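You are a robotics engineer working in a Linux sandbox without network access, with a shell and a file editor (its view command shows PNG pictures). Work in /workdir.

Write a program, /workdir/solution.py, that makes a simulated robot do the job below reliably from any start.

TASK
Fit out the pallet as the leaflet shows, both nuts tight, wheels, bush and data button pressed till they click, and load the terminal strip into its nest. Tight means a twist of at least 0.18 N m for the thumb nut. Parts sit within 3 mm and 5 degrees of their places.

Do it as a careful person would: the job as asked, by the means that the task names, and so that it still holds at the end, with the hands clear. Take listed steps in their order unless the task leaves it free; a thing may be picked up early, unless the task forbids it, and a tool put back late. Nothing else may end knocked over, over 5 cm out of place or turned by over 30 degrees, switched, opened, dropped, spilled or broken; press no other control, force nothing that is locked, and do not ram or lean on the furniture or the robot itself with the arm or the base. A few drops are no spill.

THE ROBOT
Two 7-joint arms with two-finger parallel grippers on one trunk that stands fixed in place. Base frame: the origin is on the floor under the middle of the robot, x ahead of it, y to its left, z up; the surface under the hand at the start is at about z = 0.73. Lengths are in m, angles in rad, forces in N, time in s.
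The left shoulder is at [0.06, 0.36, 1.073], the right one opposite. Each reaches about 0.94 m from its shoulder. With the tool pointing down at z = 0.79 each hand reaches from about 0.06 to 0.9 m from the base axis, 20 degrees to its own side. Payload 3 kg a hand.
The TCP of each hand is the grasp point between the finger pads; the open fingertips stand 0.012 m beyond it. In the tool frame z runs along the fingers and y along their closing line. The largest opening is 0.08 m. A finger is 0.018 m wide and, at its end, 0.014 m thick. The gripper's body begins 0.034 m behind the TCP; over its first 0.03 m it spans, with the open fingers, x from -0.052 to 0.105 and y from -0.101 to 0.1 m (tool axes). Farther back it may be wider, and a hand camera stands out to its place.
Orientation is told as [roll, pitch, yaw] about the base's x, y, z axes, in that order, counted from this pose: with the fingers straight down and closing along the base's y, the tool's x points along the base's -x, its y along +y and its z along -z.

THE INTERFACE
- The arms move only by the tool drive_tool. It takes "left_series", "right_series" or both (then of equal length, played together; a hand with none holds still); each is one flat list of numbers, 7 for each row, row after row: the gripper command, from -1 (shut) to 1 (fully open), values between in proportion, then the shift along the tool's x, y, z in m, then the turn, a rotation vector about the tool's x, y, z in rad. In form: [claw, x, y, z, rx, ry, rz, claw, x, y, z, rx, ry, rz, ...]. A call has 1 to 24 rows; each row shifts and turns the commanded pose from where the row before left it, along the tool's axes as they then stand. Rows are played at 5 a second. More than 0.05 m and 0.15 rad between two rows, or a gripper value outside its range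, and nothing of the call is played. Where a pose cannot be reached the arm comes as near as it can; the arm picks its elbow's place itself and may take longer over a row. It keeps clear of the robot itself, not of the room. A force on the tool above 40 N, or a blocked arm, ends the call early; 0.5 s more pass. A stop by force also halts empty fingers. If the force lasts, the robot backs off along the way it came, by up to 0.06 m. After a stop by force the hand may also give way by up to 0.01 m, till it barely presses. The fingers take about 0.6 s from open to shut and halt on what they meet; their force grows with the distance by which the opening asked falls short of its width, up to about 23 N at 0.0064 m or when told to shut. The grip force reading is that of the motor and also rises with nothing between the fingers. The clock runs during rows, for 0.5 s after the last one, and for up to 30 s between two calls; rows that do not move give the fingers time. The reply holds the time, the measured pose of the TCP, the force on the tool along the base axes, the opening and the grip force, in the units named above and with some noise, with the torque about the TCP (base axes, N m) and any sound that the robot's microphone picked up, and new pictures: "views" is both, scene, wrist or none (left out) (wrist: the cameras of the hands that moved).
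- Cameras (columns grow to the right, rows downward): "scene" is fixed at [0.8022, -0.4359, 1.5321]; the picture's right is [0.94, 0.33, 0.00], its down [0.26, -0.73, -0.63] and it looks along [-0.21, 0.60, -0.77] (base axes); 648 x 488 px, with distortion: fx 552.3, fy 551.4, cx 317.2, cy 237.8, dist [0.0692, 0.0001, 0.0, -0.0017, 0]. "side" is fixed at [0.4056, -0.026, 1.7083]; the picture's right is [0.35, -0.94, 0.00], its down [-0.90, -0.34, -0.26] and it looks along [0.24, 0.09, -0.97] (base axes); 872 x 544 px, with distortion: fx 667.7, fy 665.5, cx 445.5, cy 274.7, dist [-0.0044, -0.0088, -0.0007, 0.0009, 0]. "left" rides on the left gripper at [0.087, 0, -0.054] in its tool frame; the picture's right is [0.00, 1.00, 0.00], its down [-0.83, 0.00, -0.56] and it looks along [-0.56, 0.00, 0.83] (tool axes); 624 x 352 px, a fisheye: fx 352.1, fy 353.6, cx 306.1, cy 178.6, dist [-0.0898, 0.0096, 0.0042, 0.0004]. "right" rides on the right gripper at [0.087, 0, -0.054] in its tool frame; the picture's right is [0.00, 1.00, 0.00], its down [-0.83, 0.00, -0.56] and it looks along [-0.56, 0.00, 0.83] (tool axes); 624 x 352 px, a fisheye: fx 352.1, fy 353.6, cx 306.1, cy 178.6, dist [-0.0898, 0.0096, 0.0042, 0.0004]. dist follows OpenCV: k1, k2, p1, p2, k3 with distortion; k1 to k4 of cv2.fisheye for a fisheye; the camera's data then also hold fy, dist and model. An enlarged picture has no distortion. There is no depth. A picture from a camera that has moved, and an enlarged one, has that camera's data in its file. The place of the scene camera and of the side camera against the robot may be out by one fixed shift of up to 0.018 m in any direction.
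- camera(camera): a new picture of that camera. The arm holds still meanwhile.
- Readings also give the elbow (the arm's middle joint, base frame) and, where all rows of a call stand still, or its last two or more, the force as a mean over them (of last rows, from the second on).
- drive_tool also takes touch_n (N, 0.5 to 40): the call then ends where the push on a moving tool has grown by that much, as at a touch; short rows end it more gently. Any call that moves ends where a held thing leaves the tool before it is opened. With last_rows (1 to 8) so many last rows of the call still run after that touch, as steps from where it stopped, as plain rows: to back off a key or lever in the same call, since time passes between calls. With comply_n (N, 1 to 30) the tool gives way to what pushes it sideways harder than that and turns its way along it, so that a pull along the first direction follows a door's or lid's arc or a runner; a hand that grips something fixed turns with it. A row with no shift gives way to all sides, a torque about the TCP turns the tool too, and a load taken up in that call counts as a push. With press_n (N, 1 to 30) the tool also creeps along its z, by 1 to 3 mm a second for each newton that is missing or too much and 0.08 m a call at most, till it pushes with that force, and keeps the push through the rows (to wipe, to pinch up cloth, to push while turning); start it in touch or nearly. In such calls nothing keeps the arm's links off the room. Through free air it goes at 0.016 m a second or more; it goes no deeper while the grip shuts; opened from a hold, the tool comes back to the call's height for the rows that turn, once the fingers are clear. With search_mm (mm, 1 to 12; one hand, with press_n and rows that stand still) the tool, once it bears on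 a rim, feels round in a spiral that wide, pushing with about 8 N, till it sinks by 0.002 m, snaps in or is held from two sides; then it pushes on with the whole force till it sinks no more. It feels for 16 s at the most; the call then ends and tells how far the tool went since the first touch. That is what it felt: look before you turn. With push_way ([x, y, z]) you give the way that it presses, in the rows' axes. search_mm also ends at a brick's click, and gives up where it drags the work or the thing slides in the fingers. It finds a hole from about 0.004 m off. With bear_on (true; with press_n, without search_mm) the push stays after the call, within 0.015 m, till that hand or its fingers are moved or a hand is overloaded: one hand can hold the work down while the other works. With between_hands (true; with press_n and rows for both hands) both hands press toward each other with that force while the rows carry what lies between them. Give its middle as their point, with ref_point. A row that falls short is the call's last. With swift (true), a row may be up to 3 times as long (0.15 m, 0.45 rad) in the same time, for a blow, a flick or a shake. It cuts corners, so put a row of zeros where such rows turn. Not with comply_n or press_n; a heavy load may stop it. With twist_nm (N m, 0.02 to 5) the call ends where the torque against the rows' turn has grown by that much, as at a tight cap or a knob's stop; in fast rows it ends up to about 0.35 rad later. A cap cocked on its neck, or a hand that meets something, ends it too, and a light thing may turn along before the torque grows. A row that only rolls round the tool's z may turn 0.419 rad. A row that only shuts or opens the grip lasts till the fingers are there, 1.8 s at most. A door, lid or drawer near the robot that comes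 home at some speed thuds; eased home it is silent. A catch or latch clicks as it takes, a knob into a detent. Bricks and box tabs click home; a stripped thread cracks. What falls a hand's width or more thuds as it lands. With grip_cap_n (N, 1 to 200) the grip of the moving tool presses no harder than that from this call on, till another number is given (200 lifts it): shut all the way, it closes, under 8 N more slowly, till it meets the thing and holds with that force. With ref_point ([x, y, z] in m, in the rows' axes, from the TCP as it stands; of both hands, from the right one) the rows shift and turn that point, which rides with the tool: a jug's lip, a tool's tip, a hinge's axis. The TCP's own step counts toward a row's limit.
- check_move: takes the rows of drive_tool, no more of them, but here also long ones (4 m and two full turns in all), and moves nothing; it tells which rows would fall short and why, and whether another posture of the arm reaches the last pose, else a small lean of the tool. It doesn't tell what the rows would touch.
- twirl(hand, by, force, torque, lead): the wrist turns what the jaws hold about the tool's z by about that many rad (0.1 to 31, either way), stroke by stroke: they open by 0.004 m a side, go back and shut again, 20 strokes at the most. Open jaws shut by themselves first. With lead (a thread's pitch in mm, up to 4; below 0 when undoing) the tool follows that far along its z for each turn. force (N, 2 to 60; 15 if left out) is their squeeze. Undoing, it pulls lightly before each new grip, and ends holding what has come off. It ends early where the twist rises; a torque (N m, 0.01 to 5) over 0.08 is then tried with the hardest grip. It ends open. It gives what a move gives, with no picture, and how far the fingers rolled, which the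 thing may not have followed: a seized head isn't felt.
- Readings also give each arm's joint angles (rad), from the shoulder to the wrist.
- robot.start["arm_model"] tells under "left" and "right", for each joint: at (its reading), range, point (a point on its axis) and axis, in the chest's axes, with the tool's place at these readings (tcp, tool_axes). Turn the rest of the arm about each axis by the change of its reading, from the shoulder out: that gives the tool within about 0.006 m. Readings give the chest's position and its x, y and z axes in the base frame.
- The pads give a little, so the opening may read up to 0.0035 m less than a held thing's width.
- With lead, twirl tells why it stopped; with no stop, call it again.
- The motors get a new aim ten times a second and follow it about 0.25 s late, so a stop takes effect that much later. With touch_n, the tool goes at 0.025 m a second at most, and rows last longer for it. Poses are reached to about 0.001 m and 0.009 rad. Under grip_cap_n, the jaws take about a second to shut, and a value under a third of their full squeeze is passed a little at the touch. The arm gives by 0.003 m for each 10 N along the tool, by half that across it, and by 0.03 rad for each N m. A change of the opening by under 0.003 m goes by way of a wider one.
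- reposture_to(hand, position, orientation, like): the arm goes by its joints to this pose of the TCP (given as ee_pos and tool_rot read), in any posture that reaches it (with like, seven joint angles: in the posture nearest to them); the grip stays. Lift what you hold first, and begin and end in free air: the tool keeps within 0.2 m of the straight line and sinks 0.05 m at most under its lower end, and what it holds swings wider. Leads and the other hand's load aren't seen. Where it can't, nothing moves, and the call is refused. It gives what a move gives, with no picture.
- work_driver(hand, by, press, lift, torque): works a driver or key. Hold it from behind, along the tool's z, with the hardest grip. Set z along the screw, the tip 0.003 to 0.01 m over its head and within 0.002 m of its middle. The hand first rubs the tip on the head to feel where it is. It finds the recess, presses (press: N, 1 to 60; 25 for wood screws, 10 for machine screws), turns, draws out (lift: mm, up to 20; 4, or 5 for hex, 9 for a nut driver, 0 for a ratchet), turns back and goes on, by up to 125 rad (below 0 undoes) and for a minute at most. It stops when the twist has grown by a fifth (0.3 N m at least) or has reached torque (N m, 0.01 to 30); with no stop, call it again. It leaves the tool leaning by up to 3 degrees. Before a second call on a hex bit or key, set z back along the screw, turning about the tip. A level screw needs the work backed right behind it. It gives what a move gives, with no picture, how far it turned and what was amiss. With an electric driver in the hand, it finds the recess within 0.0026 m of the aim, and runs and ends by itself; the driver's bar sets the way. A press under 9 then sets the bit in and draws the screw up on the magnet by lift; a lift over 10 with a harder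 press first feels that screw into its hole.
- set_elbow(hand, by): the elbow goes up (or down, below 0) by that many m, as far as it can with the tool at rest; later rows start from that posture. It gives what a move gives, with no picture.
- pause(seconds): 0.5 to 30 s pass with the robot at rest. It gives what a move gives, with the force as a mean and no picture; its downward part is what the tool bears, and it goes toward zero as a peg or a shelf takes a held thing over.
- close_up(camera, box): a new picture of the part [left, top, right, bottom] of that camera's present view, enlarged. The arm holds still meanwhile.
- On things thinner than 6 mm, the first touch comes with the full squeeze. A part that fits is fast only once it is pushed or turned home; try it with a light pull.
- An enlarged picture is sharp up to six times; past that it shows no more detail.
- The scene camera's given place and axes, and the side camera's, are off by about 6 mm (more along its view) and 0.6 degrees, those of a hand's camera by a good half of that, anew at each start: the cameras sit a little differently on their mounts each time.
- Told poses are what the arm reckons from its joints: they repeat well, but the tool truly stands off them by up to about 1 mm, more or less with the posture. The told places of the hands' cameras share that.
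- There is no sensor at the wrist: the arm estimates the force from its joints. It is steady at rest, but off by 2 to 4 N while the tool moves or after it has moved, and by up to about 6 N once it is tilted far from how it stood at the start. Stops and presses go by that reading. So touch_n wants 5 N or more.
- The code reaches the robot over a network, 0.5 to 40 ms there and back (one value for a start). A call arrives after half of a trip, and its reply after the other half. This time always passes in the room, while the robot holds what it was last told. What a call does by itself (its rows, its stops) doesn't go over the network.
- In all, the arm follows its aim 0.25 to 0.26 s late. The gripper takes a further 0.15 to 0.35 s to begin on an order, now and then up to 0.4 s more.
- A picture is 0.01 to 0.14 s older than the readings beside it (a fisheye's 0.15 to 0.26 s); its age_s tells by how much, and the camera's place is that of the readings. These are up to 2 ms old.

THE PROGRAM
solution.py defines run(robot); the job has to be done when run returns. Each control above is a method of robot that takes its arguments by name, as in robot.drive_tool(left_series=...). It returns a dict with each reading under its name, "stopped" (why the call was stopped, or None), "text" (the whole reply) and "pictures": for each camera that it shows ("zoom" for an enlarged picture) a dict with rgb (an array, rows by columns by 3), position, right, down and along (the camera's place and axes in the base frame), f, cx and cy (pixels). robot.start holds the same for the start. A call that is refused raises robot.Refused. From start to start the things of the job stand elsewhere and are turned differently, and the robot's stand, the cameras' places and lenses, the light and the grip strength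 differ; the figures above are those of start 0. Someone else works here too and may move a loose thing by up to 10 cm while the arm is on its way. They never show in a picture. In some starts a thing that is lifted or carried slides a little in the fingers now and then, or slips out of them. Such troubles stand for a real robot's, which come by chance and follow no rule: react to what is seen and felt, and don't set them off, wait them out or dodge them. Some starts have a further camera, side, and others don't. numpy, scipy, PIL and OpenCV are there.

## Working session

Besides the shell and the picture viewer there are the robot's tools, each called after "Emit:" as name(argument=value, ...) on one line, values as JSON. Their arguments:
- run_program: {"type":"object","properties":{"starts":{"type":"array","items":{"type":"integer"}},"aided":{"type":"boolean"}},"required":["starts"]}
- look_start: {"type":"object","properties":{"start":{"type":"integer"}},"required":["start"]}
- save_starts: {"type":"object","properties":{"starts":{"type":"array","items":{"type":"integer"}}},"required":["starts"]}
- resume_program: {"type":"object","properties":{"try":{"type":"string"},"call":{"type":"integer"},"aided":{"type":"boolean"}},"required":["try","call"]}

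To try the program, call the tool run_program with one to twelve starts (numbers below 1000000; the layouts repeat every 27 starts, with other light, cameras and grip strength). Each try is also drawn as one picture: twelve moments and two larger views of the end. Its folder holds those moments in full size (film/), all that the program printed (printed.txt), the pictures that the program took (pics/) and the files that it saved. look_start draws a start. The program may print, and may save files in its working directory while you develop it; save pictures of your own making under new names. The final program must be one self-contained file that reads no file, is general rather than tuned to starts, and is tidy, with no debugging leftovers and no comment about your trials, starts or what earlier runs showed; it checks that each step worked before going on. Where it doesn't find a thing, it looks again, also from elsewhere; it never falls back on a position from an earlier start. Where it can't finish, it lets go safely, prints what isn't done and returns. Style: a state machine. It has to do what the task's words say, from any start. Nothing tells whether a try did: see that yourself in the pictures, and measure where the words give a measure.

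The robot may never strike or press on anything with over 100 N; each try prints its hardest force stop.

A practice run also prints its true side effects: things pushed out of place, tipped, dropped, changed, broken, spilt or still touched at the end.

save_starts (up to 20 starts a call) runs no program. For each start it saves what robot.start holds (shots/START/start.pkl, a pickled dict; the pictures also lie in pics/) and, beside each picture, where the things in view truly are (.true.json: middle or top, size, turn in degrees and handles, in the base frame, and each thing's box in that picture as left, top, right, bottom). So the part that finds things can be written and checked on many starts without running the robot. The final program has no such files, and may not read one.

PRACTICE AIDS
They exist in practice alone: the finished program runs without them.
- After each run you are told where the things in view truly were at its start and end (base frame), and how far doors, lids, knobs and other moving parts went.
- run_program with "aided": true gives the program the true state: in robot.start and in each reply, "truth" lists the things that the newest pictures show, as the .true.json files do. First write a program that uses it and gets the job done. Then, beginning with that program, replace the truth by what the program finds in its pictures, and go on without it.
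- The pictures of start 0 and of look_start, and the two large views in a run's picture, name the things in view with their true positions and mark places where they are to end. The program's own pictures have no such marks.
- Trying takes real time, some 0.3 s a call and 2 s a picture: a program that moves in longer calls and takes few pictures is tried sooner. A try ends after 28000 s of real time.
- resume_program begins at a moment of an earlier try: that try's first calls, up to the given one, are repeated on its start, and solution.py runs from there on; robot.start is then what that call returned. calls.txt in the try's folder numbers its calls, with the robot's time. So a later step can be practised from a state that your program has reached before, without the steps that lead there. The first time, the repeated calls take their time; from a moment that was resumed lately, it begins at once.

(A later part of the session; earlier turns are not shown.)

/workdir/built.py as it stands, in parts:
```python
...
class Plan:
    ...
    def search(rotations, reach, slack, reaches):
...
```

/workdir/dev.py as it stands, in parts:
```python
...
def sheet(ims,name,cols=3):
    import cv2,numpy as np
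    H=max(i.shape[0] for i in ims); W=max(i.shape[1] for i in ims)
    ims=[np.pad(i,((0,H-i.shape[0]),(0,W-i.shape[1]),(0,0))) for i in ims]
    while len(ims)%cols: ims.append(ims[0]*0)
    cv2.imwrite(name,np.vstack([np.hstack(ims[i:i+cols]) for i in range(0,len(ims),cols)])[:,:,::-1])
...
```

```bash
cd /workdir && cat src/c_vision.py src/d_arm.py
```

```text
# ---------------------------------------------------------------- pictures and model fitting

class View:
    """A picture with its camera, and the things known to stand in front of others in it."""

    def __init__(self, picture, correction=None):
        self.picture = picture
        self.rgb = picture["rgb"]
        axes = np.column_stack([picture[key] for key in ("right", "down", "along")])
        self.told = pose(picture["position"], Rotation.from_matrix(axes).as_matrix())
        self.pose = self.told if correction is None else self.told @ correction
        self.focal = np.array([picture["f"], picture.get("fy", picture["f"])])
        self.centre = np.array([picture["cx"], picture["cy"]])
        self.size = np.array(self.rgb.shape[1::-1])
        self.lens = picture["dist"] if picture.get("model") == "fisheye" else None
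        self.log = np.log(cv2.GaussianBlur(self.rgb.astype(np.float32), (0, 0), 0.7) + 12)
        self.screens = []
        self.edge_maps = {}

    @property
    def eye(self):
        return self.pose[:3, 3]

    def project(self, points):
        return pixels_of(apply(inverse(self.pose), np.atleast_2d(points)), self.focal, self.centre, self.lens)

    def ray(self, pixel):
        flat = (np.asarray(pixel) - self.centre) / self.focal
        if self.lens is not None:
            flat = cv2.fisheye.undistortPoints(flat.reshape(1, 1, 2), np.eye(3), np.array(self.lens))[0, 0]
        return unit(self.pose[:3, :3] @ np.append(flat, 1))

    def on_level(self, pixel, height):
        ray = self.ray(pixel)
        return self.eye + ray * (height - self.eye[2]) / ray[2]

    def pixel_size(self, point):
        return np.linalg.norm(point - self.eye) / self.focal[0]

    def shows(self, points):
        """Which points are inside the picture and not behind a known thing."""
        pixels = self.project(points)
        shown = (pixels > 3).all(1) & (pixels < self.size - 4).all(1)
        for shape, where in self.screens:
            back = inverse(where)
            shown &= ~shape.hides(apply(back, points), apply(back, self.eye), 0.4 * MM)
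        return shown

    def edge_samples(self, shape, where):
        """The part's edges in view: their points in space, their pixels and their normals there."""
        points, tangents = shape.seen_edges(apply(inverse(where), self.eye))
        points, tangents = apply(where, points), tangents @ where[:3, :3].T
        shown = self.shows(points)
        points, tangents = points[shown], tangents[shown]
        pixels = self.project(points)
        along = unit(self.project(points + 0.1 * MM * tangents) - pixels)
        return points, pixels, np.c_[-along[:, 1], along[:, 0]]

    def slopes_across(self, pixels, normals, reach, blur):
        """Colour change per pixel along each normal, at the returned offsets."""
        step = max(0.5, blur / 2)
        count = math.ceil((reach + 2 * blur + 1) / step)
        offsets = np.arange(-count, count + 1) * step
        line = pixels[:, None] + normals[:, None] * offsets[:, None]
        along = np.c_[normals[:, 1], -normals[:, 0]][:, None]
        profile = sum(cv2.remap(self.log, (line + side * along).astype(np.float32), None, cv2.INTER_LINEAR,
                                borderMode=cv2.BORDER_REPLICATE) for side in (-3, -1.5, 0, 1.5, 3)) / 5
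        slope = gaussian_filter1d(profile, blur / step, axis=1, order=1) / step
        return offsets, np.linalg.norm(slope, axis=2)

    def nearest_edges(self, pixels, normals, reach):
        """For each pixel the offset of the best edge within reach, and that edge's clearness."""
        blur = max(0.8, reach / 8)
        offsets, slope = self.slopes_across(pixels, normals, reach, blur)
        inner = slope[:, 1:-1]
        peak = (inner >= slope[:, 2:]) & (inner >= slope[:, :-2]) & (np.abs(offsets[1:-1]) <= reach)
        best = np.argmax(peak * inner * np.exp(-(offsets[1:-1] / reach) ** 2), 1)
        rows = np.arange(len(pixels))
        before, top, after = (slope[rows, best + k] for k in range(3))
        fine = np.clip((before - after) / np.minimum(2 * (before - 2 * top + after), -1e-9), -0.5, 0.5)
        contrast = top * math.hypot(blur, 1.1)
        clearness = peak[rows, best] * np.clip((contrast - 0.025) / 0.045, 0, 1)
        return offsets[best + 1] + fine * (offsets[1] - offsets[0]), clearness

    def edge_map(self, blur):
        """For eight directions of an edge's normal, how clear such an edge is at each pixel."""
        if blur not in self.edge_maps:
            smooth = cv2.GaussianBlur(self.log, (0, 0), blur)
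            across, down = (cv2.Sobel(smooth, cv2.CV_32F, *order, ksize=1) / 2 for order in ((1, 0), (0, 1)))
            slopes = [np.linalg.norm(across * math.cos(a) + down * math.sin(a), axis=2) for a in np.arange(8) * math.pi / 8]
            contrast = np.array(slopes) * math.hypot(blur, 1.1)
            self.edge_maps[blur] = contrast / (contrast + 0.06)
        return self.edge_maps[blur]

    def best_shift(self, shape, where, reach):
        """The pose, moved across the line of sight by up to reach, where its edges show best."""
        _, pixels, normals = self.edge_samples(shape, where)
        size = self.pixel_size(where[:3, 3])
        step = max(1, round(0.5 * MM / size))
        steps = np.arange(-int(reach / size / step), int(reach / size / step) + 1) * step
        shifts = np.stack(np.meshgrid(steps, steps), -1).reshape(-1, 2)
        spots = np.clip(pixels[::2].round().astype(int) + shifts[:, None], 0, self.size - 1)
        directions = (np.arctan2(normals[::2, 1], normals[::2, 0]) * 8 / math.pi).round().astype(int) % 8
        best = shifts[self.edge_map(step)[directions, spots[..., 1], spots[..., 0]].sum(1).argmax()]
        origin = self.project(where[:3, 3])[0]
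        return shifted(where, (self.ray(origin + best) - self.ray(origin)) * np.linalg.norm(where[:3, 3] - self.eye))


def pixels_of(local, focal, centre, lens):
    """Pixels of points given in a camera's frame; lens holds a fisheye's coefficients."""
    if lens is None:
        return local[:, :2] / np.maximum(local[:, 2:], 1e-3) * focal + centre
    radius = np.linalg.norm(local[:, :2], axis=1) + 1e-12
    angle = np.arctan2(radius, local[:, 2])
    bent = angle * (1 + sum(k * angle ** (2 * i + 2) for i, k in enumerate(lens)))
    return local[:, :2] * (bent / radius)[:, None] * focal + centre


def edge_equations(view, shape, where, reach):
    """Linearised edge errors in m: their points, their gradients in space, their values, weights."""
    points, pixels, normals = view.edge_samples(shape, where)
    if len(points) == 0:
        return points, points, np.zeros(0), np.zeros(0)
    size = view.pixel_size(where[:3, 3])
    offsets, clearness = view.nearest_edges(pixels, normals, max(reach / size, 2))
    gradient = np.stack([((view.project(points + 1e-5 * axis) - pixels) * normals).sum(1) / 1e-5
                         for axis in np.eye(3)], 1)
    return points, gradient * size, offsets * size, clearness


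def robust_solve(rows, errors, weights, scale, prior_rows, prior_errors):
    """Least squares that discounts errors beyond scale; the prior's rows are in standard deviations."""
    step = np.zeros(rows.shape[1])
    for widen in (3, 2, 1, 1):
        weight = weights / (1 + ((errors - rows @ step) / (scale * widen)) ** 2) / (3 * scale) ** 2
        normal = (rows.T * weight) @ rows + prior_rows.T @ prior_rows
        step = np.linalg.solve(normal, (rows.T * weight) @ errors + prior_rows.T @ prior_errors)
    return step


def nudged(where, step):
    return pose(where[:3, 3] + step[:3], turn(step[3:]) @ where[:3, :3])


def difference(a, b):
    """Shift and turn, along the base axes, from pose b to pose a."""
    return np.r_[a[:3, 3] - b[:3, 3], turn_vector(a[:3, :3] @ b[:3, :3].T)]


def fit(shape, start, views, slack, reaches=(2, 1.2, 0.7, 0.4), axes=None, prior=None):
    """Refines a pose by the part's edges. slack is how far (mm, degrees) it may differ from the prior
    along and about the axes. Returns the pose and the share of its edges that were found."""
    prior = start if prior is None else prior
    axes = np.eye(3) if axes is None else axes
    prior_rows = np.kron(np.eye(2), axes.T) / (np.array(slack) * np.repeat([MM, DEG], 3))[:, None]
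    where = start
    for reach in np.array(reaches) * MM:
        points, gradient, errors, weights = (
            np.concatenate(part) for part in zip(*(edge_equations(v, shape, where, reach) for v in views)))
        if weights.sum() < 8:
            return where, 0.0
        rows = np.c_[gradient, np.cross(points - where[:3, 3], gradient)]
        pull = prior_rows @ difference(prior, where)
        where = nudged(where, robust_solve(rows, errors, weights, reach / 4, prior_rows, pull))
    return where, agreement(shape, where, views)


def agreement(shape, where, views):
    """The share of the part's edges that the pictures show where they should be."""
    found, total = 0.0, 0
    for view in views:
        tolerance = max(shape.roughness, 0.9 * view.pixel_size(where[:3, 3]))
        _, _, errors, clearness = edge_equations(view, shape, where, 1.5 * tolerance)
        found += (clearness * (np.abs(errors) < tolerance)).sum()
        total += len(errors)
    return found / max(total, 20)


def calibrate(views, shape, start):
    """How a hand's camera truly sits, from pictures of one still part: (correction, part's pose)."""
    correction, where = np.eye(4), start
    spread = np.r_[[5 * MM] * 3, [0.6 * DEG] * 3, [30 * MM] * 2, 0.4 * MM, [0.1 * DEG] * 2, 10 * DEG]
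    for reach in np.array([8, 5, 3, 2, 1.2, 0.8, 0.6, 0.6]) * MM:
        blocks = []
        for view in views:
            view.pose = view.told @ correction
            points, gradient, errors, weights = edge_equations(view, shape, where, reach)
            local, slope = apply(inverse(view.pose), points), gradient @ view.pose[:3, :3]
            blocks.append(np.c_[-slope, -np.cross(local, slope), gradient,
                                np.cross(points - where[:3, 3], gradient), errors, weights])
        table = np.vstack(blocks)
        pull = np.r_[difference(np.eye(4), correction), difference(start, where)] / spread
        step = robust_solve(table[:, :12], table[:, 12], table[:, 13], reach / 3, np.diag(1 / spread), pull)
        correction = correction @ pose(step[:3], turn(step[3:6]))
        where = nudged(where, step[6:])
    for view in views:
        view.pose = view.told @ correction
    return correction, where


# ---------------------------------------------------------------- the arms

class Mishap(Exception):
    """A step did not work out; the state machine takes stock and goes on from there."""


WRIST_BEHIND, WRIST_ASIDE = 0.207, 0.088
UPPER_ARM, FOREARM = 0.327, 0.393
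LONGEST_SHIFT, LONGEST_TURN, LONGEST_ROLL, MOST_ROWS = 0.045, 0.14, 0.4, 24
GIVE_PER_NEWTON, FULL_SQUEEZE = 0.3 * MM, 200
STAGE = 7                             # waypoints in one call
ELBOW_RADIUS, ELBOW_PLAY = 0.12, 0.025  # the elbow's housing, and the room to leave beside it
ELBOW_STRAY = 0.05                    # how far the elbow may be to one side of its highest place
SWIVEL_STEP, MOST_SWIVEL_STEPS = 0.2, 12


class Chain:
    """An arm's joints, which follow the tool by moving as little as they can."""

    def __init__(self, model, chest):
        self.points, self.axes = np.array(model["point"]) + chest, unit(np.array(model["axis"]))
        self.zero, self.limits = np.array(model["at"]), np.array(model["range"])
        self.tool = pose(model["tcp"] + chest, Rotation.from_matrix(np.transpose(model["tool_axes"])).as_matrix())

    def at(self, joints):
        """The tool's pose, the Jacobian, and the places of shoulder, elbow and wrist."""
        moved, points, axes = np.eye(4), np.zeros((7, 3)), np.zeros((7, 3))
        for index, (point, axis, angle) in enumerate(zip(self.points, self.axes, joints - self.zero)):
            points[index], axes[index] = apply(moved, point), moved[:3, :3] @ axis
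            moved = moved @ pose(point, turn(axis * angle)) @ pose(-point)
        tool = moved @ self.tool
        return tool, np.c_[np.cross(axes, tool[:3, 3] - points), axes].T, points[[0, 3, 4]]

    def toward(self, joints, goal):
        for share in (1 / 3, 1 / 2, 1, 1):
            tool, jacobian, _ = self.at(joints)
            damped = jacobian @ jacobian.T + 1e-5 * np.eye(6)
            joints = joints + share * jacobian.T @ np.linalg.solve(damped, difference(goal, tool))
        return joints

    def elbow_along(self, joints, waypoints):
        """The elbow's y at the start and at each waypoint, and how far it has strayed aside at the end."""
        places = np.array([self.at(each)[2] for each in itertools.accumulate(waypoints, self.toward, initial=joints)])
        shoulder, elbow, wrist = places[-1]
        return places[:, 1, 1], abs((elbow - shoulder) @ unit(np.cross(UP, wrist - shoulder)))

    def swivels(self, joints, sense):
        """Postures, one small step after the other, that leave the tool where it is."""
        tool, jacobian, _ = self.at(joints)
        way = sense * np.linalg.svd(jacobian)[2][-1]
        for _ in range(MOST_SWIVEL_STEPS):
            free = np.linalg.svd(self.at(joints)[1])[2][-1]
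            way = free * np.sign(free @ way)
            joints = self.toward(joints + SWIVEL_STEP * way, tool)
            if np.any((joints < self.limits[:, 0] + 0.25) | (joints > self.limits[:, 1] - 0.25)):
                return
            yield joints


class Arm:
    """One arm: where it stands, where it was told to go, what it reaches, and its camera."""

    def __init__(self, robot, hand, readings):
        self.robot, self.hand, self.readings = robot, hand, readings
        self.side = 1 if hand == "left" else -1
        self.chain = Chain(robot.start["arm_model"][hand], np.array(robot.start["chest position"]))
        self.shoulder, self.roll_range = self.chain.points[0], self.chain.limits[6]
        self.aim = self.pose
        self.claw = 1.0
        self.camera = View(robot.start["pictures"][hand])
        self.mount = inverse(self.pose) @ self.camera.told
        self.correction = np.eye(4)
        self.home = pose((0.42, 0.4 * self.side, 1.03), TOOL_DOWN)

    @property
    def pose(self):
        rotation = Rotation.from_euler("xyz", self.readings[self.hand + "_tool_rot"]).as_matrix()
        return pose(self.readings[self.hand + "_ee_pos"], rotation @ TOOL_DOWN)

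    @property
    def opening(self):
        return self.readings[self.hand + "_opening"]

    @property
    def joints(self):
        return np.array(self.readings[self.hand + "_joint angles"])

    def posture(self, poses):
        """For tool poses, with the elbow up: the reach to spare, the last joint's angle and the wrist's place."""
        axis = poses[:, :3, 2]
        flange, elbow = poses[:, :3, 3] - WRIST_BEHIND * axis, self.shoulder
        for _ in range(3):
            aside = unit(square_to(elbow - flange, axis))
            wrist = flange + WRIST_ASIDE * aside
            span = np.linalg.norm(wrist - self.shoulder, axis=1, keepdims=True)
            along = np.minimum((UPPER_ARM ** 2 - FOREARM ** 2 + span ** 2) / (2 * span), UPPER_ARM)
            outward = (wrist - self.shoulder) / span
            elbow = self.shoulder + along * outward + np.sqrt(UPPER_ARM ** 2 - along ** 2) * unit(square_to(UP, outward))
        inward = unit(square_to(self.shoulder - flange, UP))
        bent = ((unit(wrist - elbow) * axis).sum(1) < math.cos(20 * DEG)) & ((aside * inward).sum(1) > 0.3)
        roll = self.side * np.arctan2((aside * poses[:, :3, 1]).sum(1), (aside * poses[:, :3, 0]).sum(1))
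        middle = np.mean(self.roll_range)
        return np.where(bent, UPPER_ARM + FOREARM - span[:, 0], -1), middle + wrap(roll - middle), wrist

    def bearing(self, point):
        return math.atan2(point[1] - self.shoulder[1], point[0] - self.shoulder[0])

    def way(self, goal, shares):
        """Poses on the straight way to the goal, turning the way round that the last joint allows."""
        ends = []
        for end in (self.aim, goal):
            lean = swing(-UP, end[:3, 2])
            _, (roll,), (wrist,) = self.posture(end[None])
            about = self.bearing(wrist) + self.side * roll
            yaw = about + wrap(yaw_of(lean.T @ end[:3, :3] @ TOOL_DOWN) - about)
            ends.append(np.r_[end[:3, 3], turn_vector(lean), yaw])
        steps = (ends[0] + share * (ends[1] - ends[0]) for share in shares)
        return np.array([pose(step[:3], turn(step[3:6]) @ tool_rotation(step[6])) for step in steps])

    def note(self, reply):
        """Keeps the readings of a reply and counts the clicks heard."""
        self.readings.update({key: value for key, value in reply.items() if key.startswith(HANDS)})
        self.readings["clicks"] += len(re.findall(r"heard: .*(snap|click)", reply["text"]))
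        return reply

    def set_opening(self, width):
        self.claw = float(np.clip(width / 0.04 - 1, -1, 1))

    def still(self, count):
        return [[self.claw] + [0.0] * 6] * count

    def rows_to(self, goal, step=LONGEST_SHIFT, turn_step=LONGEST_TURN):
        """Rows that take the commanded pose straight to the goal."""
        start, rows = self.aim, []
        change = difference(goal, start)
        count = max(1, math.ceil(np.linalg.norm(change[:3]) / step), math.ceil(np.linalg.norm(change[3:]) / turn_step))
        for index in range(1, count + 1):
            local = inverse(self.aim) @ nudged(start, change * index / count)
            rows += self.own_rows([np.r_[local[:3, 3], turn_vector(local[:3, :3])]])
        return rows

    def rows_back(self, start):
        """Rows that undo a roll of up to half a turn about the tool's z, and end at the start."""
        angle = wrap(yaw_of(inverse(start) @ self.aim) - math.pi / 2) + math.pi / 2
        count = math.ceil(abs(angle) / LONGEST_ROLL + 1e-6)
        rows = self.own_rows([[0, 0, 0, 0, 0, -angle / count]] * count)
        return rows + self.rows_to(start)

    def own_rows(self, steps):
        """Rows for shifts and turns along the tool's own axes."""
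        steps = np.round(steps, 4)
        for step in steps:
            self.aim = self.aim @ pose(step[:3], turn(step[3:]))
        return [[self.claw, *step] for step in steps.tolist()]

    def play(self, rows, **options):
        """Plays rows. Returns whether they were stopped as the options ask; any other stop is a mishap."""
        for first in range(0, len(rows), MOST_ROWS):
            series = [number for row in rows[first:first + MOST_ROWS] for number in row]
            reply = self.note(self.robot.drive_tool(**{self.hand + "_series": series}, **options))
            stop = reply["stopped"] or ("out of reach" if "out of reach" in reply["text"] else None)
            if stop or "press_n" in options:
                self.aim = self.pose
            if stop and not (options and re.search("asked|sank|feel|felt|search", stop)):
                raise Mishap(f"the {self.hand} arm was {stop}")
            if stop:
                return True
        return False

    def move(self, *goals, step=LONGEST_SHIFT, settle=0):
        """Moves through free air, then rests for some rows."""
        self.play([row for goal in goals for row in self.rows_to(goal, step)] + self.still(settle))
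        if settle:
            error = difference(self.pose, self.aim)
            self.aim = nudged(self.aim, error * (1 if np.linalg.norm(error[:3]) > 1.5 * MM else 0.3))

    def follow(self, waypoints, wall):
        """Goes a longer way and comes to rest; in stages, which are shorter where the elbow nears the wall's y."""
        limit = wall - ELBOW_RADIUS
        while waypoints:
            self.place_elbow(waypoints[:STAGE], limit)
            ys, _ = self.chain.elbow_along(self.joints, waypoints[:STAGE])
            safe = (ys <= ys[0]) | (ys + 0.4 * (ys - ys[0]) < limit - ELBOW_PLAY / 3)
            count = np.cumprod(safe[1:]).sum()
            if not count:
                raise Mishap(f"the {self.hand} elbow has no room by the wall")
            self.move(*waypoints[:count], settle=3 if count == len(waypoints) else 0)
            waypoints = waypoints[count:]

    def place_elbow(self, waypoints, limit):
        """Swivels the elbow if, on that way, it would come near the limit of its y or stray to one side."""
        def cost(posture, play):
            ys, stray = chain.elbow_along(posture, waypoints)
            return stray + 20 * max(ys.max() + play - limit, 0)

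        chain, joints = self.chain, self.joints
        if cost(joints, ELBOW_PLAY) < ELBOW_STRAY:
            return
        bound, choices = max(limit - ELBOW_PLAY, chain.at(joints)[2][1, 1]), [[joints]]
        for sense in (1, -1):
            steps = list(itertools.takewhile(lambda posture: chain.at(posture)[2][1, 1] < bound, chain.swivels(joints, sense)))
            choices += [[joints, *steps[:count + 1]] for count in range(len(steps))]
        goal = {"position": self.aim[:3, 3].tolist(),
                "orientation": Rotation.from_matrix(self.aim[:3, :3] @ TOOL_DOWN).as_euler("xyz").tolist()}
        for posture in min(choices, key=lambda postures: cost(postures[-1], 1.5 * ELBOW_PLAY) + 0.004 * len(postures))[1:]:
            if np.abs(posture - self.joints).max() > 2 * SWIVEL_STEP:
                break
            if self.note(self.robot.reposture_to(hand=self.hand, like=posture.tolist(), **goal))["stopped"]:
                self.aim = self.pose
                raise Mishap(f"the {self.hand} arm was stopped as its elbow swivelled")

    def feel_to(self, goal, force, step=0.004):
        """Moves to the goal unless something pushes back with that force first. Returns whether it did."""
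        way = unit(difference(goal, self.aim)[:3])
        touched = self.play(self.rows_to(goal, step), touch_n=force)
        if touched:
            self.aim = shifted(goal, way * (way @ difference(self.pose, goal)[:3]))
        return touched

    def push_down(self, height, force):
        """Goes straight down to bear with that force on something expected at that height."""
        depth = max(self.aim[2, 3] - height, 0) + force * GIVE_PER_NEWTON + 2 * MM
        return self.feel_to(raised(self.aim, -depth), force, step=0.003)

    def feel_for_hole(self):
        """Bears down lightly and circles till what is held sinks in."""
        self.play(self.still(2), press_n=9, search_mm=3, push_way=(-self.aim[2, :3]).tolist())

    def work_fingers(self, width):
        self.set_opening(width)
        self.play(self.still(1), grip_cap_n=FULL_SQUEEZE)

    def looking_at(self, point, reach, rotation):
        """The tool's pose, turned so, that has the point in the middle of the picture at that distance."""
        return pose(point - rotation @ apply(self.mount, [0, 0, reach]), rotation)

    def view_of(self, picture, screens=()):
        view = View(picture, self.correction)
        view.screens = [(hand_shape(self.opening), self.pose), *screens]
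        return view

    def overview(self):
        return self.view_of(self.robot.camera(camera=self.hand)["pictures"][self.hand])

    def close_up(self, point, radius, screens=()):
        """An enlarged picture of a ball round the point, with the things that may hide some of it."""
        camera = self.camera
        local = apply(inverse(self.pose @ self.mount @ self.correction), [point])
        half = np.clip(radius / np.linalg.norm(local) * camera.focal[0], 52, camera.size[1] / 2)
        middle = np.clip(pixels_of(local, camera.focal, camera.centre, camera.lens)[0], half, camera.size - half)
        box = np.r_[middle - half, middle + half].round().astype(int).tolist()
        return self.view_of(self.robot.close_up(camera=self.hand, box=box)["pictures"]["zoom"], screens)


def move_together(arms, shift, step):
    """Shifts both hands alike."""
    rows = {arm.hand + "_series": arm.rows_to(shifted(arm.aim, shift), step) + arm.still(1) for arm in arms}
    count = max(map(len, rows.values()))
    series = {key: sum(own + own[-1:] * (count - len(own)), []) for key, own in rows.items()}
    if arms[0].note(arms[0].robot.drive_tool(**series))["stopped"]:
        for arm in arms:
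            arm.aim = arm.pose
        raise Mishap("the hands were stopped as they moved together")
```

```bash
cd /workdir && cat mk.py tail.py drop.py lg.py sh.py pp.py ed.py dev.py t14.py
```

```text
"""builds solution.py: mk.py [final]"""
import dev,sys
src=dev.load('z')
if 'final' not in sys.argv: src+=open('/workdir/tail.py').read()
if 'drop' in sys.argv: src+=open('/workdir/drop.py').read()
compile(src,'solution.py','exec'); open('/workdir/solution.py','w').write(src)


# ---- development logging (not part of the final program)
import time as _time, pickle as _pickle, traceback as _tb
np.set_printoptions(precision=1, suppress=True, linewidth=220)
_log = open('log.txt', 'w'); _rec = open('rec.pkl', 'wb')
_S = dict(calls=0, t=0.0, pics=0, job=None, truth=[], ey=0)
def L(*a): print(*a, file=_log, flush=True)
def P(p): return f"{p[:3,3]*1e3} tilt {angle_between(p[:3,2],UP)/DEG:.1f} yaw {yaw_of(p)/DEG:.1f}"
class _Robot:
    def __init__(s, r): s.r = r; s.start = r.start; s.Refused = r.Refused
    def __getattr__(s, name):
        def call(**kw):
            _S['calls'] += 1
            rep = getattr(s.r, name)(**kw)
            _S['t'] = rep.get('time_s', _S['t'])
            if rep.get('pictures'): _S['pics'] += 1
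            if rep.get('truth'): _S['truth'] = rep['truth']
            if 'left_elbow' in rep: _S['ey'] = max(_S['ey'], rep['left_elbow'][1])
            if name == 'reposture_to': L(f"    [{_S['calls']}] ELBOW {kw['hand']} {np.array(_S['el'][kw['hand']])*100} -> {np.array(rep[kw['hand']+'_elbow'])*100} dq {np.abs(np.array(rep[kw['hand']+'_joint angles'])-kw['like']).max():.3f} dp {(np.array(rep[kw['hand']+'_ee_pos'])-kw['position'])*1e3} t {_S['t']:.1f} {rep['stopped'] or ''}")
            if 'left_elbow' in rep: _S['el'] = {h: rep[h+'_elbow'] for h in HANDS}
            if name == 'drive_tool':
                h = 'left' if 'left_series' in kw else 'right'
                extra = [x for x in rep['text'].split('\n') if not re.match(r'(time_s|left_|right_|chest|truth|left joints|right joints|stops so far)', x.strip())]
                opts = {k: v for k, v in kw.items() if 'series' not in k and k not in ('push_way', 'grip_cap_n')}
                if opts or extra or abs(np.array(rep[h+'_wrist_force'])).max() > 7:
                    L(f"    [{_S['calls']}] {h[0]} {opts} {np.array(rep[h+'_ee_pos'])*1e3} F{np.array(rep[h+'_wrist_force'])} Tz {rep[h+'_ft_torque'][2]} op {rep[h+'_opening']*1e3:.1f}", ' | '.join(x[:110] for x in extra))
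                elif kw[h+'_series'][1:6] == [0]*5 and len(kw[h+'_series']) == 7 and kw[h+'_series'][6]: _S.setdefault('rip', []).append((rep[h+'_opening']*1e3, rep[h+'_ft_torque'][2], rep[h+'_finger_force']))
            return rep
        return call
def _wrap_state(name):
    f = getattr(Job, name)
    def g(self):
        L(f"[{_S['calls']} p{_S['pics']}] {_S['t']:.0f}s cpu {_time.process_time():.0f} {name.upper()}")
        try: r = f(self)
        except Mishap as e: L('  MISHAP', e); raise
        m = self.move
        if name == 'choose' and r is State.APPROACH:
            ln = lambda p: angle_between(p[:3, 2], -UP) / DEG
            L(f"  {m.part.kind.name} {P(m.part.pose)} {m.arm.hand} -> {m.seat.at if m.seat else 'spot '+P(m.target)} cost {m.cost:.1f} w {m.grip.width:.1f} play {m.play} lean {ln(m.pick):.0f}/{ln(m.target@m.grip.tool):.0f}")
        if name == 'survey':
            for p in self.bench.loose: L('  ', p.kind.name, P(p.pose), f'{p.score:.2f}')
        if name in ('find_kit', 'survey', 'calibrate', 'pull_pallet'):
            b = self.bench; L('  board', P(b.board), 'pallet', P(b.pallet), 'leaflet', P(b.leaflet))
        if name == 'calibrate':
            for a in self.arms: L('  corr', a.correction[:3, 3] * 1e3, turn_vector(a.correction[:3, :3]) / DEG)
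        if name == 'carry' and r is State.INSERT: L('  target', P(m.target), 'tool z goal %.1f' % ((m.target @ inverse(self.held))[2, 3] * 1e3))
        return r
    setattr(Job, name, g)
for _s in State:
    if _s is not State.END: _wrap_state(_s.name.lower())
_move = Arm.move
def _logged_move(arm, *goals, **k):
    ys, _ = arm.chain.elbow_along(arm.joints, goals); q0 = arm.joints
    _pickle.dump((arm.hand, q0, arm.aim, goals), _mov)
    try: _move(arm, *goals, **k)
    finally:
        y = arm.readings[arm.hand + '_elbow'][1]; _pickle.dump((arm.joints, arm.pose), _mov); _mov.flush()
        if abs(y - ys[-1]) > .012: L(f"    [{_S['calls']}] PRED {arm.hand} from {ys[0]*1e3:.0f} pred {ys[-1]*1e3:.0f} got {y*1e3:.0f} q {q0} -> {arm.joints}")
Arm.move = _logged_move; _mov = open('mov.pkl', 'wb')
def _plain(x):
    b = _S['job'].bench
    if isinstance(x, Arm): return ('arm', x.hand)
    if isinstance(x, Kind): return ('kind', x.name)
    if isinstance(x, Part): return ('part', x.kind.name, x.pose, x.score, b.loose.index(x) if x in b.loose else -1)
    if isinstance(x, Seat): return ('seat', b.seats.index(x))
    if isinstance(x, Bench): return ('bench',)
    if isinstance(x, (View, Terrain)): return (type(x).__name__,)
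    if isinstance(x, Shape): return ('shape', next((k.name for k in LEAFLET_ORDER if k.shape is x), '?'))
    if isinstance(x, (list, tuple)): return ('list', [_plain(y) for y in x])
    return ('value', x)
def _snapshot():
    j = _S['job']; b = j.bench
    return dict(board=b.board, pallet=b.pallet, leaflet=b.leaflet, loose=[(p.kind.name, p.pose, p.score) for p in b.loose],
                seats=[(s.filled, s.done, s.height) for s in b.seats], corr={a.hand: a.correction for a in j.arms}, mount={a.hand: a.mount for a in j.arms},
                readings={k: v for k, v in j.readings.items() if k.startswith(HANDS)}, call=_S['calls'], pics=_S['pics'], truth=_S['truth'])
def _wrap(name, show):
    f = globals()[name]
    def g(*a, **k):
        snap, args = _snapshot(), [_plain(x) for x in a]
        try: r = f(*a, **k)
        except Mishap: _pickle.dump((name, snap, args, None), _rec); _rec.flush(); raise
        _pickle.dump((name, snap, args, _plain(r)), _rec); _rec.flush()
        L(f"  p{_S['pics']} {name}:", show(r, *a, **k)); return r
    globals()[name] = g
def _d(a, b): d = difference(a, b); return f"{d[:3]*1e3} {d[3:]/DEG}"
_wrap('look_again', lambda r, arm, b, part: f"{r.score:.2f} {_d(matched(r.kind, r.pose, part.pose), part.pose)}")
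_wrap('identify', lambda r, kind, spot, *a, **k: f"{kind.name} {r[1]:.2f} {P(r[0])} from {spot[:2,3]*1e3}")
_wrap('measure_seated', lambda r, view, b, seat, *a: f"{seat.kind.name} {r.score:.2f} {_d(matched(r.kind, r.pose, seat.on(b.pallet)), seat.on(b.pallet))}")
_wrap('measure_pallet', lambda r, arm, b, *a: f"{P(b.pallet)} {agreement(PALLET, b.pallet, [r]):.2f}")
_wrap('fingers_slip', lambda r, arm: f"{r} " + ' '.join('%.1f/%.2f' % x[:2] for x in _S['rip']) + ' gf %.1f' % _S.pop('rip')[-1][2])
def _held(r, arm, kind, held):
    return ('None' if r is None else _d(r, held)) + f' op {arm.opening*1e3:.1f} gf {arm.readings[arm.hand+"_finger_force"]}'
_wrap('measure_held', _held)
def run(robot):
    job = _S['job'] = Job(_Robot(robot))
    try: job.run()
    except Exception: L(_tb.format_exc()); raise
    print(f"t {_S['t']:.0f} calls {_S['calls']} mishaps {len(job.mishaps)} cpu {_time.process_time():.0f} elbow y {_S['ey']:.2f}")


# ---- practice only: lets parts go on the way, to exercise the recovery
_rng = np.random.default_rng(); _carry = Job.carry; _grasp = Job.grasp; _recover = Job.recover; _D = dict(fresh=False, n=0, row=0, done=-1, kinds=[])
_P = {'dowel': .22, 'nest': .5, 'thumb nut': .22, 'wheel': .1, 'data button': .35, 'bush': .35, 'flag': .4, 'terminal strip': .5}
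def _g(self):
    r = _grasp(self); _D['fresh'] = True; return r
def _c(self):
    fresh, _D['fresh'] = _D['fresh'], False
    m = self.move; arm, kind = m.arm, m.part.kind
    if fresh and kind.name not in _D['kinds'] and _rng.random() < _P[kind.name]:
        _D['kinds'].append(kind.name); _D['row'] = -1
        for o in self.arms:
            if o is not arm: self.park(o)
        way = route(arm, raised(m.target, (kind.travel + 12) * MM) @ inverse(self.held), self.bench.terrain(), apply(self.held, kind.shape.skin))
        k = min(len(way), 1 + int(_rng.random() * (len(way) + 1)))
        arm.follow(way[:k], self.bench.wall); at = arm.pose @ self.held
        arm.set_opening(arm.opening + .009)
        try: arm.play(arm.still(2) + ([] if k == len(way) or _rng.random() < .5 else arm.rows_to(way[k], .02)) + arm.still(3))
        except Mishap: pass
        self.held = None
        L(f"[{_S['calls']} p{_S['pics']}] 0s DROP\n  MISHAP DROPPED {kind.name} {k}/{len(way)} at {P(at)}")
        raise Mishap('dropped on purpose')
    return _carry(self)
def _r(self):
    done = sum(s.done for s in self.bench.seats)
    _D['row'] = _D['row'] + 1 if done == _D['done'] else min(_D['row'], 0) + 1; _D['done'] = done
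    if _D['row'] > 3: return State.GIVE_UP
    return _recover(self)
Job.carry, Job.grasp, Job.recover = _c, _g, _r
"""compact summary of logs: lg.py RUN [start]"""
import sys,glob,re
for d in sorted(glob.glob(f'/workdir/runs/{sys.argv[1]}_start*'),key=lambda d:int(d.split('start')[1])):
    if len(sys.argv)>2 and d.split('start')[1] not in sys.argv[2:]: continue
    T=open(d+'/log.txt').read(); out=[]
    gf=re.findall(r'gf ([\d.]+)',T)
    for blk in re.split(r'\n(?=\[\d+ p)',T):
        m=re.match(r'\[(\d+) p(\d+)\].* (\w+)$',blk.split('\n')[0])
        if not m: continue
        n,st=m[1],m[3]
        if st=='CHOOSE':
            k=re.search(r'\n  ([a-z ]+) \[.*(left|right) -> (\S+).*lean (\d+)/(\d+)',blk)
            if k: out.append(k[1].split()[-1][:3]+k[2][0].upper()+('*' if k[3]=='spot' else '')+(f'({k[4]}/{k[5]})' if max(int(k[4]),int(k[5]))>25 else ''))
        if st=='INSERT':
            f=re.findall(r"touch_n': (\d+)",blk); out.append(':'+(f[-1] if f else '?')+('S' if 'search_mm' in blk else ''))
        if st=='TIGHTEN': out.append('T'+''.join(x[0] for x in re.findall(r"fingers_slip: (\w+)",blk)).lower())
        if st in('PULL_PALLET','SURVEY','INSPECT','RECOVER'): out.append(st[:4])
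        for x in re.findall(r'MISHAP (.*)',blk): out.append(f'<<{n} {st}: {x[:90]}>>')
        for x in re.findall(r'heard: (\w+)',blk):
            if x!='snap': out.append(f'!{x}@{n}')
        if 'leant' in blk: out.append(f'!!LEANT@{n}')
        if 'Traceback' in blk: out.append('CRASH '+blk[-400:])
    print(d.split('_')[-1],'gf',gf[:1],' '.join(out).replace(' :',':'))
"""sh.py RUN START FROMCALL TOCALL: part of a log"""
import sys,re
T=open(f'/workdir/runs/{sys.argv[1]}_start{sys.argv[2]}/log.txt').read()
for blk in re.split(r'\n(?=\[\d+ p)',T):
    m=re.match(r'\[(\d+) p',blk)
    if m and int(sys.argv[3])<=int(m[1])<=int(sys.argv[4]):
        blk=re.sub(r'stopped in row (\d+) \(\w+ hand\): the (force on the tool changed|torque grew).*',r'STOP\1',blk)
        blk=re.sub(r' cpu \d+| tilt 0.[01]|\'|touch_n|twist_nm','',blk); blk=re.sub(r' +',' ',blk).replace('[ ','[').replace(' ]',']')
        if 'INSPECT' in blk.split('\n')[0] and len(sys.argv)<6: blk=blk.split('\n')[0]
        print('\n'.join(l[:190] for l in blk.split('\n')))
"""pp.py RUN START p1 p2 ... : sheet of the program's pictures by log number"""
import sys,glob,cv2,numpy as np,dev
fs=[f for f in sorted(glob.glob(f'/workdir/runs/{sys.argv[1]}_start{sys.argv[2]}/pics/*.png')) if '/000_' not in f]
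ims=[]
for p in sys.argv[3:]:
    im=cv2.imread(fs[int(p)-1])[:,:,::-1]; s=400/im.shape[0]
    im=cv2.convertScaleAbs(cv2.resize(im,None,fx=s,fy=s,interpolation=cv2.INTER_AREA),alpha=1.3)[:, :520].copy()
    cv2.putText(im,p,(5,20),0,0.7,(255,255,0),2); ims.append(im)
dev.sheet(ims,'/workdir/v/m.png',min(4,len(ims)))
def sub(f,a,b,n=1):
    f='/workdir/'+f; s=open(f).read(); assert a in s,(f,a); open(f,'w').write(s.replace(a,b) if n==0 else s.replace(a,b,n))
def cut(f,a,b,new):
    """replace from the start of a up to the start of b (None: the end)"""
    f='/workdir/'+f; s=open(f).read(); i=s.index(a); j=len(s) if b is None else s.index(b,i+1); open(f,'w').write(s[:i]+new+s[j:])
"""development helpers: loads the src parts into one namespace"""
import glob,os
def load(upto='z'):
    src=''.join(open(f).read() for f in sorted(glob.glob('/workdir/src/*.py')) if os.path.basename(f)[0]<=upto)
    open('/workdir/built.py','w').write(src)
    return src
def overlay(view,items,scale=1,gain=1.4):
    import cv2,numpy as np
    im=cv2.convertScaleAbs(cv2.resize(view.rgb,None,fx=scale,fy=scale,interpolation=cv2.INTER_CUBIC),alpha=gain)
    cols=[(255,0,255),(0,255,255),(255,255,0),(0,255,0)]
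    for k,(shape,where) in enumerate(items):
        _,px,_=view.edge_samples(shape,where)
        for u in (px+.5)*scale-.5: cv2.circle(im,tuple(np.round(u*16).astype(int).tolist()),12,cols[k%4],-1,cv2.LINE_AA,4)
    return im
def sheet(ims,name,cols=3):
    import cv2,numpy as np
    H=max(i.shape[0] for i in ims); W=max(i.shape[1] for i in ims)
    ims=[np.pad(i,((0,H-i.shape[0]),(0,W-i.shape[1]),(0,0))) for i in ims]
    while len(ims)%cols: ims.append(ims[0]*0)
    cv2.imwrite(name,np.vstack([np.hstack(ims[i:i+cols]) for i in range(0,len(ims),cols)])[:,:,::-1])
if __name__=='__main__': load()
import dev,glob,json,time,sys; exec(dev.load('z'))
np.set_printoptions(precision=1,suppress=True,linewidth=200)
def P(p): return f"{p[:3,3]*1e3} tilt {angle_between(p[:3,2],UP)/DEG:.1f} yaw {yaw_of(p)/DEG:.1f}"
fs=[f for f in sorted(glob.glob('runs/024_start11/pics/*.png')) if '/000_' not in f]
b=Bench(); b.board=pose((.6968,.010,.74)); b.pallet=pose((.7396,.0102,.757)); b.leaflet=pose((.845,.005,.73))
for s in b.seats[:2]: s.filled=True
corr=pose(np.array([2.4,2.3,-2.3])*MM,turn(np.array([.1,.2,.1])*DEG)); ims=[]
ground=b.ground()
for p,xy,yaw in ((42,(778.9,148.5),-5),(52,(781,157.8),-7),(57,(776.4,169.7),-8),(63,(780.1,158),-8),(65,(775.5,135.4),-5),(75,(779.5,149.4),-3)):
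    pic=json.load(open(fs[p-1][:-3]+'json')); pic['rgb']=cv2.imread(fs[p-1])[:,:,::-1].copy(); v=View(pic,corr); v.screens=[(HOLDERS,b.board),(PALLET,b.pallet)]
    spot=pose((xy[0]*MM,xy[1]*MM,.746),about_z(yaw*DEG)); t=time.time(); G=[]; shape=NEST.shape
    for R in odd_postures(NEST,yaw*DEG):
        w=lowered(shape,pose(spot[:3,3],R),v,ground); w=v.best_shift(shape,w,14*MM)
        G.append(fit(shape,w,[v],(6,6,10,10,10,10),(6,4,2.5,1.5,1,.6)))
    G.sort(key=lambda g:-g[1]); print(p,'%.1fs'%(time.time()-t),[round(g[1],2) for g in G[:12]],P(G[0][0]))
    w,s=fit(shape,G[0][0],[v],(6,6,10,10,10,10),(2,1.5,1,.6,.4)); print('   ',round(s,2),P(w),'settle',P(settle(NEST,w,v,ground)[0]),settle(NEST,w,v,ground)[1])
    ims.append(dev.overlay(v,[(shape,w)]))
dev.sheet([cv2.resize(i,(500,500)) for i in ims],'v/m.png')
```

```bash
cd /workdir && python lg.py 031 | cut -c1-1100
```

```text
start14 gf ['37.0'] SURV dowR:6S dowL:6S nesL <<103 DROP: DROPPED nest 3/8 at [767.1 146.3 809.3] tilt 0.2 yaw -0.4>> RECO INSP SURV nesL:6 nutR nutR:6 Tt nutR nutR:6 Tt wheL:6S wheL:6 wheL <<334 DROP: DROPPED wheel 2/8 at [726.5 245.9 769.8] tilt 0.2 yaw -116.0>> RECO INSP SURV wheR:6 wheL:6S butL <<401 DROP: DROPPED data button 5/8 at [732.7 -29.2 815. ] tilt 0.2 yaw -86.4>> RECO INSP SURV <<403 SURVEY: not found: data button>> RECO INSP SURV <<459 SURVEY: not found: data button>> RECO INSP SURV <<511 SURVEY: not found: data button>> RECO INSP SURV <<563 SURVEY: not found: data button>>
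start17 gf ['32.7'] SURV dowL <<64 DROP: DROPPED dowel 1/6 at [694.8 145.  781.2] tilt 0.2 yaw -90.4>> RECO INSP SURV dowR:6S dowL:6S nesL <<144 DROP: DROPPED nest 2/6 at [641.6  13.6 791.6] tilt 0.1 yaw 12.2>> RECO INSP SURV nesL <<186 CARRY: the left arm was stopped in row 8 (left hand): the held thing left the tool; the commanded>> RECO INSP SURV <<226 CHOOSE: there is no way to go on with the nest>> RECO INSP SURV <<262 CHOOSE: there is no way to go on with the nest>> RECO INSP SURV <<305 CHOOSE: there is no way to go on with the nest>>
start19 gf ['42.8'] SURV dowL:6S dowL <<80 DROP: DROPPED dowel 2/7 at [706.3 261.6 785.3] tilt 0.3 yaw -89.6>> RECO INSP SURV dowL(27/30) dowL:6S nesL:6 nutL <<160 DROP: DROPPED thumb nut 3/6 at [688.4 151.9 794.7] tilt 0.2 yaw -179.7>> RECO INSP SURV nutL:6 Tt nutL:6 Tt wheL:6S wheL:6S wheL:6 wheL:6S butL <<380 DROP: DROPPED data button 6/6 at [788.6 160.  783.8] tilt 0.3 yaw -89.8>> RECO INSP SURV busL <<419 DROP: DROPPED bush 10/14 at [664.2  86.  797.3] tilt 4.4 yaw -112.4>> RECO INSP SURV busL*(30/60) busL:6 flaL flaL:6 strL strL:6 INSP
start26 gf ['42.0'] SURV dowL:6S dowL:6S nesL <<100 DROP: DROPPED nest 8/8 at [739.9 160.3 805.8] tilt 0.2 yaw -0.0>> RECO INSP SURV nutL <<143 DROP: DROPPED thumb nut 6/11 at [671.6 102.5 793.7] tilt 0.1 yaw -129.0>> RECO INSP SURV nutL:6S Tt <<243 CHOOSE: there is no way to go on with the thumb nut>> RECO INSP SURV <<269 CHOOSE: there is no way to go on with the thumb nut>> RECO INSP SURV <<303 CHOOSE: there is no way to go on with the thumb nut>> RECO INSP SURV <<332 CHOOSE: there is no way to go on with the thumb nut>>
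start27 gf ['45.3'] SURV dowL:6S dowL:6 nesL:6 nutR:6 Tt nutL nutL:6 Tt wheL:6 wheL:6S wheL wheL:6S wheR <<299 CARRY: the right arm was stopped as its elbow swivelled>> RECO INSP SURV wheR:6S butR:6S busR busR:6S flaR flaR <<395 DROP: DROPPED flag 7/7 at [688.2  34.5 786. ] tilt 0.3 yaw 0.2>> RECO INSP SURV strR strR <<429 DROP: DROPPED terminal strip 9/15 at [745.8 -44.6 809.2] tilt 0.2 yaw -38.8>> RECO INSP SURV <<453 SURVEY: not found: thumb nut>> RECO INSP SURV <<499 SURVEY: not found: thumb nut>> RECO INSP SURV <<542 SURVEY: not found: thumb nut>> RECO INSP SURV <<594 SURVEY: not found: thumb nut>>
start29 gf ['36.2'] SURV dowL:6 dowL:12S:12S:6S nesL:6 nutL:6 Tt nutL:6 Tt wheL:6S wheL:6S wheL <<274 APPROACH: the wheel is not where it was>> RECO INSP SURV wheR <<320 DROP: DROPPED wheel 4/4 at [687.1  42.3 789.8] tilt 0.0 yaw -60.0>> RECO INSP SURV wheL:6S wheL(30/60) wheL <<381 APPROACH: the wheel is not where it was>> RECO INSP SURV wheL wheL:6 butL:6S busR* <<463 DROP: DROPPED bush 10/11 at [591.2  81.1 770.9] tilt 90.0 yaw 0.1>> RECO INSP SURV busL*(30/60) busL:6 flaL:6 strR(30/30) strR:6 INSP
start32 gf ['27.6'] SURV wheL* PULL dowL:6S dowL <<127 DROP: DROPPED dowel 7/7 at [768.2  29.9 786.1] tilt 0.1 yaw -105.6>> RECO INSP SURV nesL* nesL:6 nutL:6S Tt nutR:6 Tt wheL:6S wheL:6 wheL:6S wheL:6S butL(30/30):6S busR:6 flaR flaR:6 strR strR <<466 DROP: DROPPED terminal strip 5/13 at [ 791.3 -168.8  772.4] tilt 2.0 yaw -51.3>> RECO INSP SURV strR strR:6 INSP
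start35 gf ['35.9'] SURV butR* butR* <<68 DROP: DROPPED data button 1/2 at [663.1  20.3 773. ] tilt 0.0 yaw -89.9>> RECO INSP SURV PULL RECO INSP SURV PULL RECO INSP SURV PULL dowL:6S dowL:6S nesL <<265 DROP: DROPPED nest 10/10 at [757.4  10.1 804.8] tilt 0.2 yaw -1.0>> RECO INSP SURV nutR nutR:6 Tt nutR(36/20) <<376 CHOOSE: there is no way to go on with the thumb nut>> RECO INSP SURV nutR(20/35) nutR(24/30):12 Tt wheL <<489 DROP: DROPPED wheel 5/8 at [677.3 114.2 787.6] tilt 0.4 yaw -75.1>> RECO INSP SURV wheL:6S wheR:6S wheR:6S wheL:6 butL:6S busL busL <<618 DROP: DROPPED bush 2/5 at [641.1 -19.5 773. ] tilt 0.3 yaw -120.6>> RECO INSP SURV busR busL:6 flaR flaR:6S strR:6 INSP
start37 gf ['21.0'] SURV dowL <<65 DROP: DROPPED dowel 6/6 at [758.4  40.2 786.8] tilt 0.3 yaw -89.9>> RECO INSP SURV dowR:12S nesL <<127 DROP: DROPPED nest 3/14 at [786.  221.3 815.5] tilt 0.2 yaw -73.0>> RECO INSP SURV nesL:6 nutR <<194 DROP: DROPPED thumb nut 1/8 at [ 607.4 -226.8  771.7] tilt 0.2 yaw -90.0>> RECO INSP SURV nutR:12 Tt nutR nutR:6 Tt wheL:6S wheL:6S wheL:6S wheR:6S butR:12S busR:6 flaR <<491 DROP: DROPPED flag 7/7 at [689.9  33.5 786.3] tilt 0.2 yaw -0.2>> RECO INSP SURV strR* <<519 DROP: DROPPED terminal strip 3/14 at [ 658.2 -292.8  770.1] tilt 10.1 yaw -71.1>> RECO INSP SURV strR:6 INSP
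start38 gf ['33.3'] SURV dowL:6 dowL <<80 DROP: DROPPED dowel 3/8 at [672.6  90.9 802.2] tilt 0.4 yaw -105.1>> RECO INSP SURV dowR(20/55) dowR* dowR* dowR* dowL(45/45):6S nesL <<198 DROP: DROPPED nest 6/8 at [746.1  45.1 811. ] tilt 0.0 yaw -0.2>> RECO INSP SURV <<275 CHOOSE: there is no way to go on with the dowel>> RECO INSP SURV <<340 CHOOSE: there is no way to go on with the dowel>> RECO INSP SURV <<342 SURVEY: not found: nest>> RECO INSP SURV <<414 SURVEY: not found: nest>>
start47 gf ['23.1'] SURV wheR* PULL dowL dowL:6 dowL:6S nesL <<140 DROP: DROPPED nest 1/8 at [830.7 215.9 778.2] tilt 0.2 yaw -0.8>> RECO INSP SURV nesL <<178 CARRY: the left arm was stopped in row 4 (left hand): the held thing left the tool; the commanded>> RECO INSP SURV <<263 CHOOSE: there is no way to go on with the dowel>> RECO INSP SURV <<308 CHOOSE: there is no way to go on with the dowel>> RECO INSP SURV <<365 CHOOSE: there is no way to go on with the dowel>> RECO INSP SURV <<422 CHOOSE: there is no way to go on with the dowel>>
start50 gf ['22.6'] SURV strR* PULL dowL:6 dowL:6S nesL* <<132 APPROACH: the nest is not where it was>> RECO INSP SURV nesL* <<179 DROP: DROPPED nest 10/12 at [798.5 222.9 785.1] tilt 1.8 yaw 75.0>> RECO INSP SURV nesL:6 nutR <<247 DROP: DROPPED thumb nut 3/6 at [704.3 -88.4 796.8] tilt 0.1 yaw -104.9>> RECO INSP SURV nutR:6S Tt nutL:6 Tt wheL:6 wheL:6 wheL(30/10) wheL <<446 CARRY: the left arm was stopped in row 8 (left hand): the held thing left the tool; the commanded>> RECO INSP SURV wheL <<484 DROP: DROPPED wheel 8/10 at [714.9 -24.6 793.5] tilt 0.2 yaw -102.9>> RECO INSP SURV wheR:6S wheL(41/40) wheL(35/35):6S <<563 CHOOSE: there is no way to go on with the data button>> RECO INSP SURV <<586 CHOOSE: there is no way to go on with the data button>> RECO INSP SURV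 <<609 CHOOSE: there is no way to go on with the data button>> RECO INSP SURV <<633 CHOOSE: there is no way to go on with the data button>>
```

```bash
cd /workdir && ls runs/031_start38 runs/031_start38/film; grep -h PRED runs/031_start*/log.txt | cut -c1-200 | head -20; grep -h -B3 -A1 "elbow swivelled" runs/031_start27/log.txt | cut -c1-260
```

```text
runs/031_start38:
calls.txt
film
film.png
log.txt
mov.pkl
pics
printed.txt
rec.pkl
solution.py

runs/031_start38/film:
00_0s.png
01_38s.png
02_61s.png
03_101s.png
04_127s.png
05_187s.png
06_236s.png
07_336s.png
08_430s.png
09_631s.png
10_751s.png
11_876s.png
    [85] PRED right from -264 pred -247 got -274 q [ 0.3  0.9  0.3  1.4 -0.3  0.9 -0.9] -> [ 0.1  1.1  0.5  1.1 -0.6  1.  -0.8]
    [101] PRED right from -332 pred -343 got -356 q [ 0.1  0.1  0.2  2.3 -0.1  0.7 -0.4] -> [-0.1 -0.5 -0.   2.7 -0.   1.  -0.1]
    [111] PRED right from -321 pred -248 got -299 q [ 0.3  0.2 -0.1  2.3  0.   0.7 -0.5] -> [ 0.1  1.   0.5  1.3 -0.5  0.9 -0.9]
    [114] PRED left from 271 pred 276 got 288 q [ 0.2  1.   0.2  1.4 -0.2  0.8 -1.1] -> [ 0.2  0.9  0.3  1.4 -0.3  0.9 -1. ]
    [121] PRED right from -341 pred -338 got -351 q [ 0.   0.1  0.2  2.3 -0.   0.8 -0.5] -> [-0.1 -0.5 -0.   2.7  0.   1.  -0.1]
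    [158] PRED right from -333 pred -267 got -312 q [ 0.1  0.2  0.1  2.3 -0.   0.7 -0.5] -> [ 0.   1.   0.6  1.3 -0.6  1.  -0.9]
    [216] PRED left from 330 pred 370 got 354 q [ 0.2  0.1  0.1  2.3 -0.   0.8  0.6] -> [-0.1 -0.5 -0.   2.7 -0.   1.  -0.1]
    [82] PRED right from -320 pred -245 got -304 q [ 0.3  0.2 -0.1  2.3  0.   0.7 -0.5] -> [ 0.   1.   0.5  1.3 -0.6  1.  -0.9]
    [297] r {'touch_n': 9} [556.3 181.9 751.1] F[-2.3 -1.3 -2.5] Tz -0.19 op 36.1 
[299 p64] 467s cpu 30 CARRY
    [301] ELBOW right [ 31.8 -20.5 119.9] -> [ 31.8 -20.5 119.9] dq 0.120 dp [0.4 0.2 0.1] t 469.8 stopped (right hand): the held thing left the tool; the commanded pose is now the measured one
  MISHAP the right arm was stopped as its elbow swivelled
[301 p64] 470s cpu 30 RECOVER
```

```bash
cd /workdir && python - <<'E'
import cv2,glob,numpy as np,dev
ims=[]
for s in (17,38,47,14,27,26):
    T=open(f'runs/031_start{s}/log.txt').read()
    import re
    blks=re.split(r'\n(?=\[\d+ p)',T)
    last=[b for b in blks if re.match(r'\[\d+ p\d+\].*INSPECT',b)][-1]
    p=int(re.search(r'p(\d+) measure_pallet',last)[1])
    fs=[f for f in sorted(glob.glob(f'runs/031_start{s}/pics/*.png')) if '/000_' not in f]
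    im=cv2.imread(fs[p-1])[:,:,::-1]; im=cv2.convertScaleAbs(cv2.resize(im,(500,500),interpolation=cv2.INTER_AREA),alpha=1.4)
    cv2.putText(im,f'{s} p{p}',(5,20),0,0.7,(255,255,0),2); ims.append(im)
dev.sheet(ims,'v/m.png',3)
E
```

```text
(no output)
```

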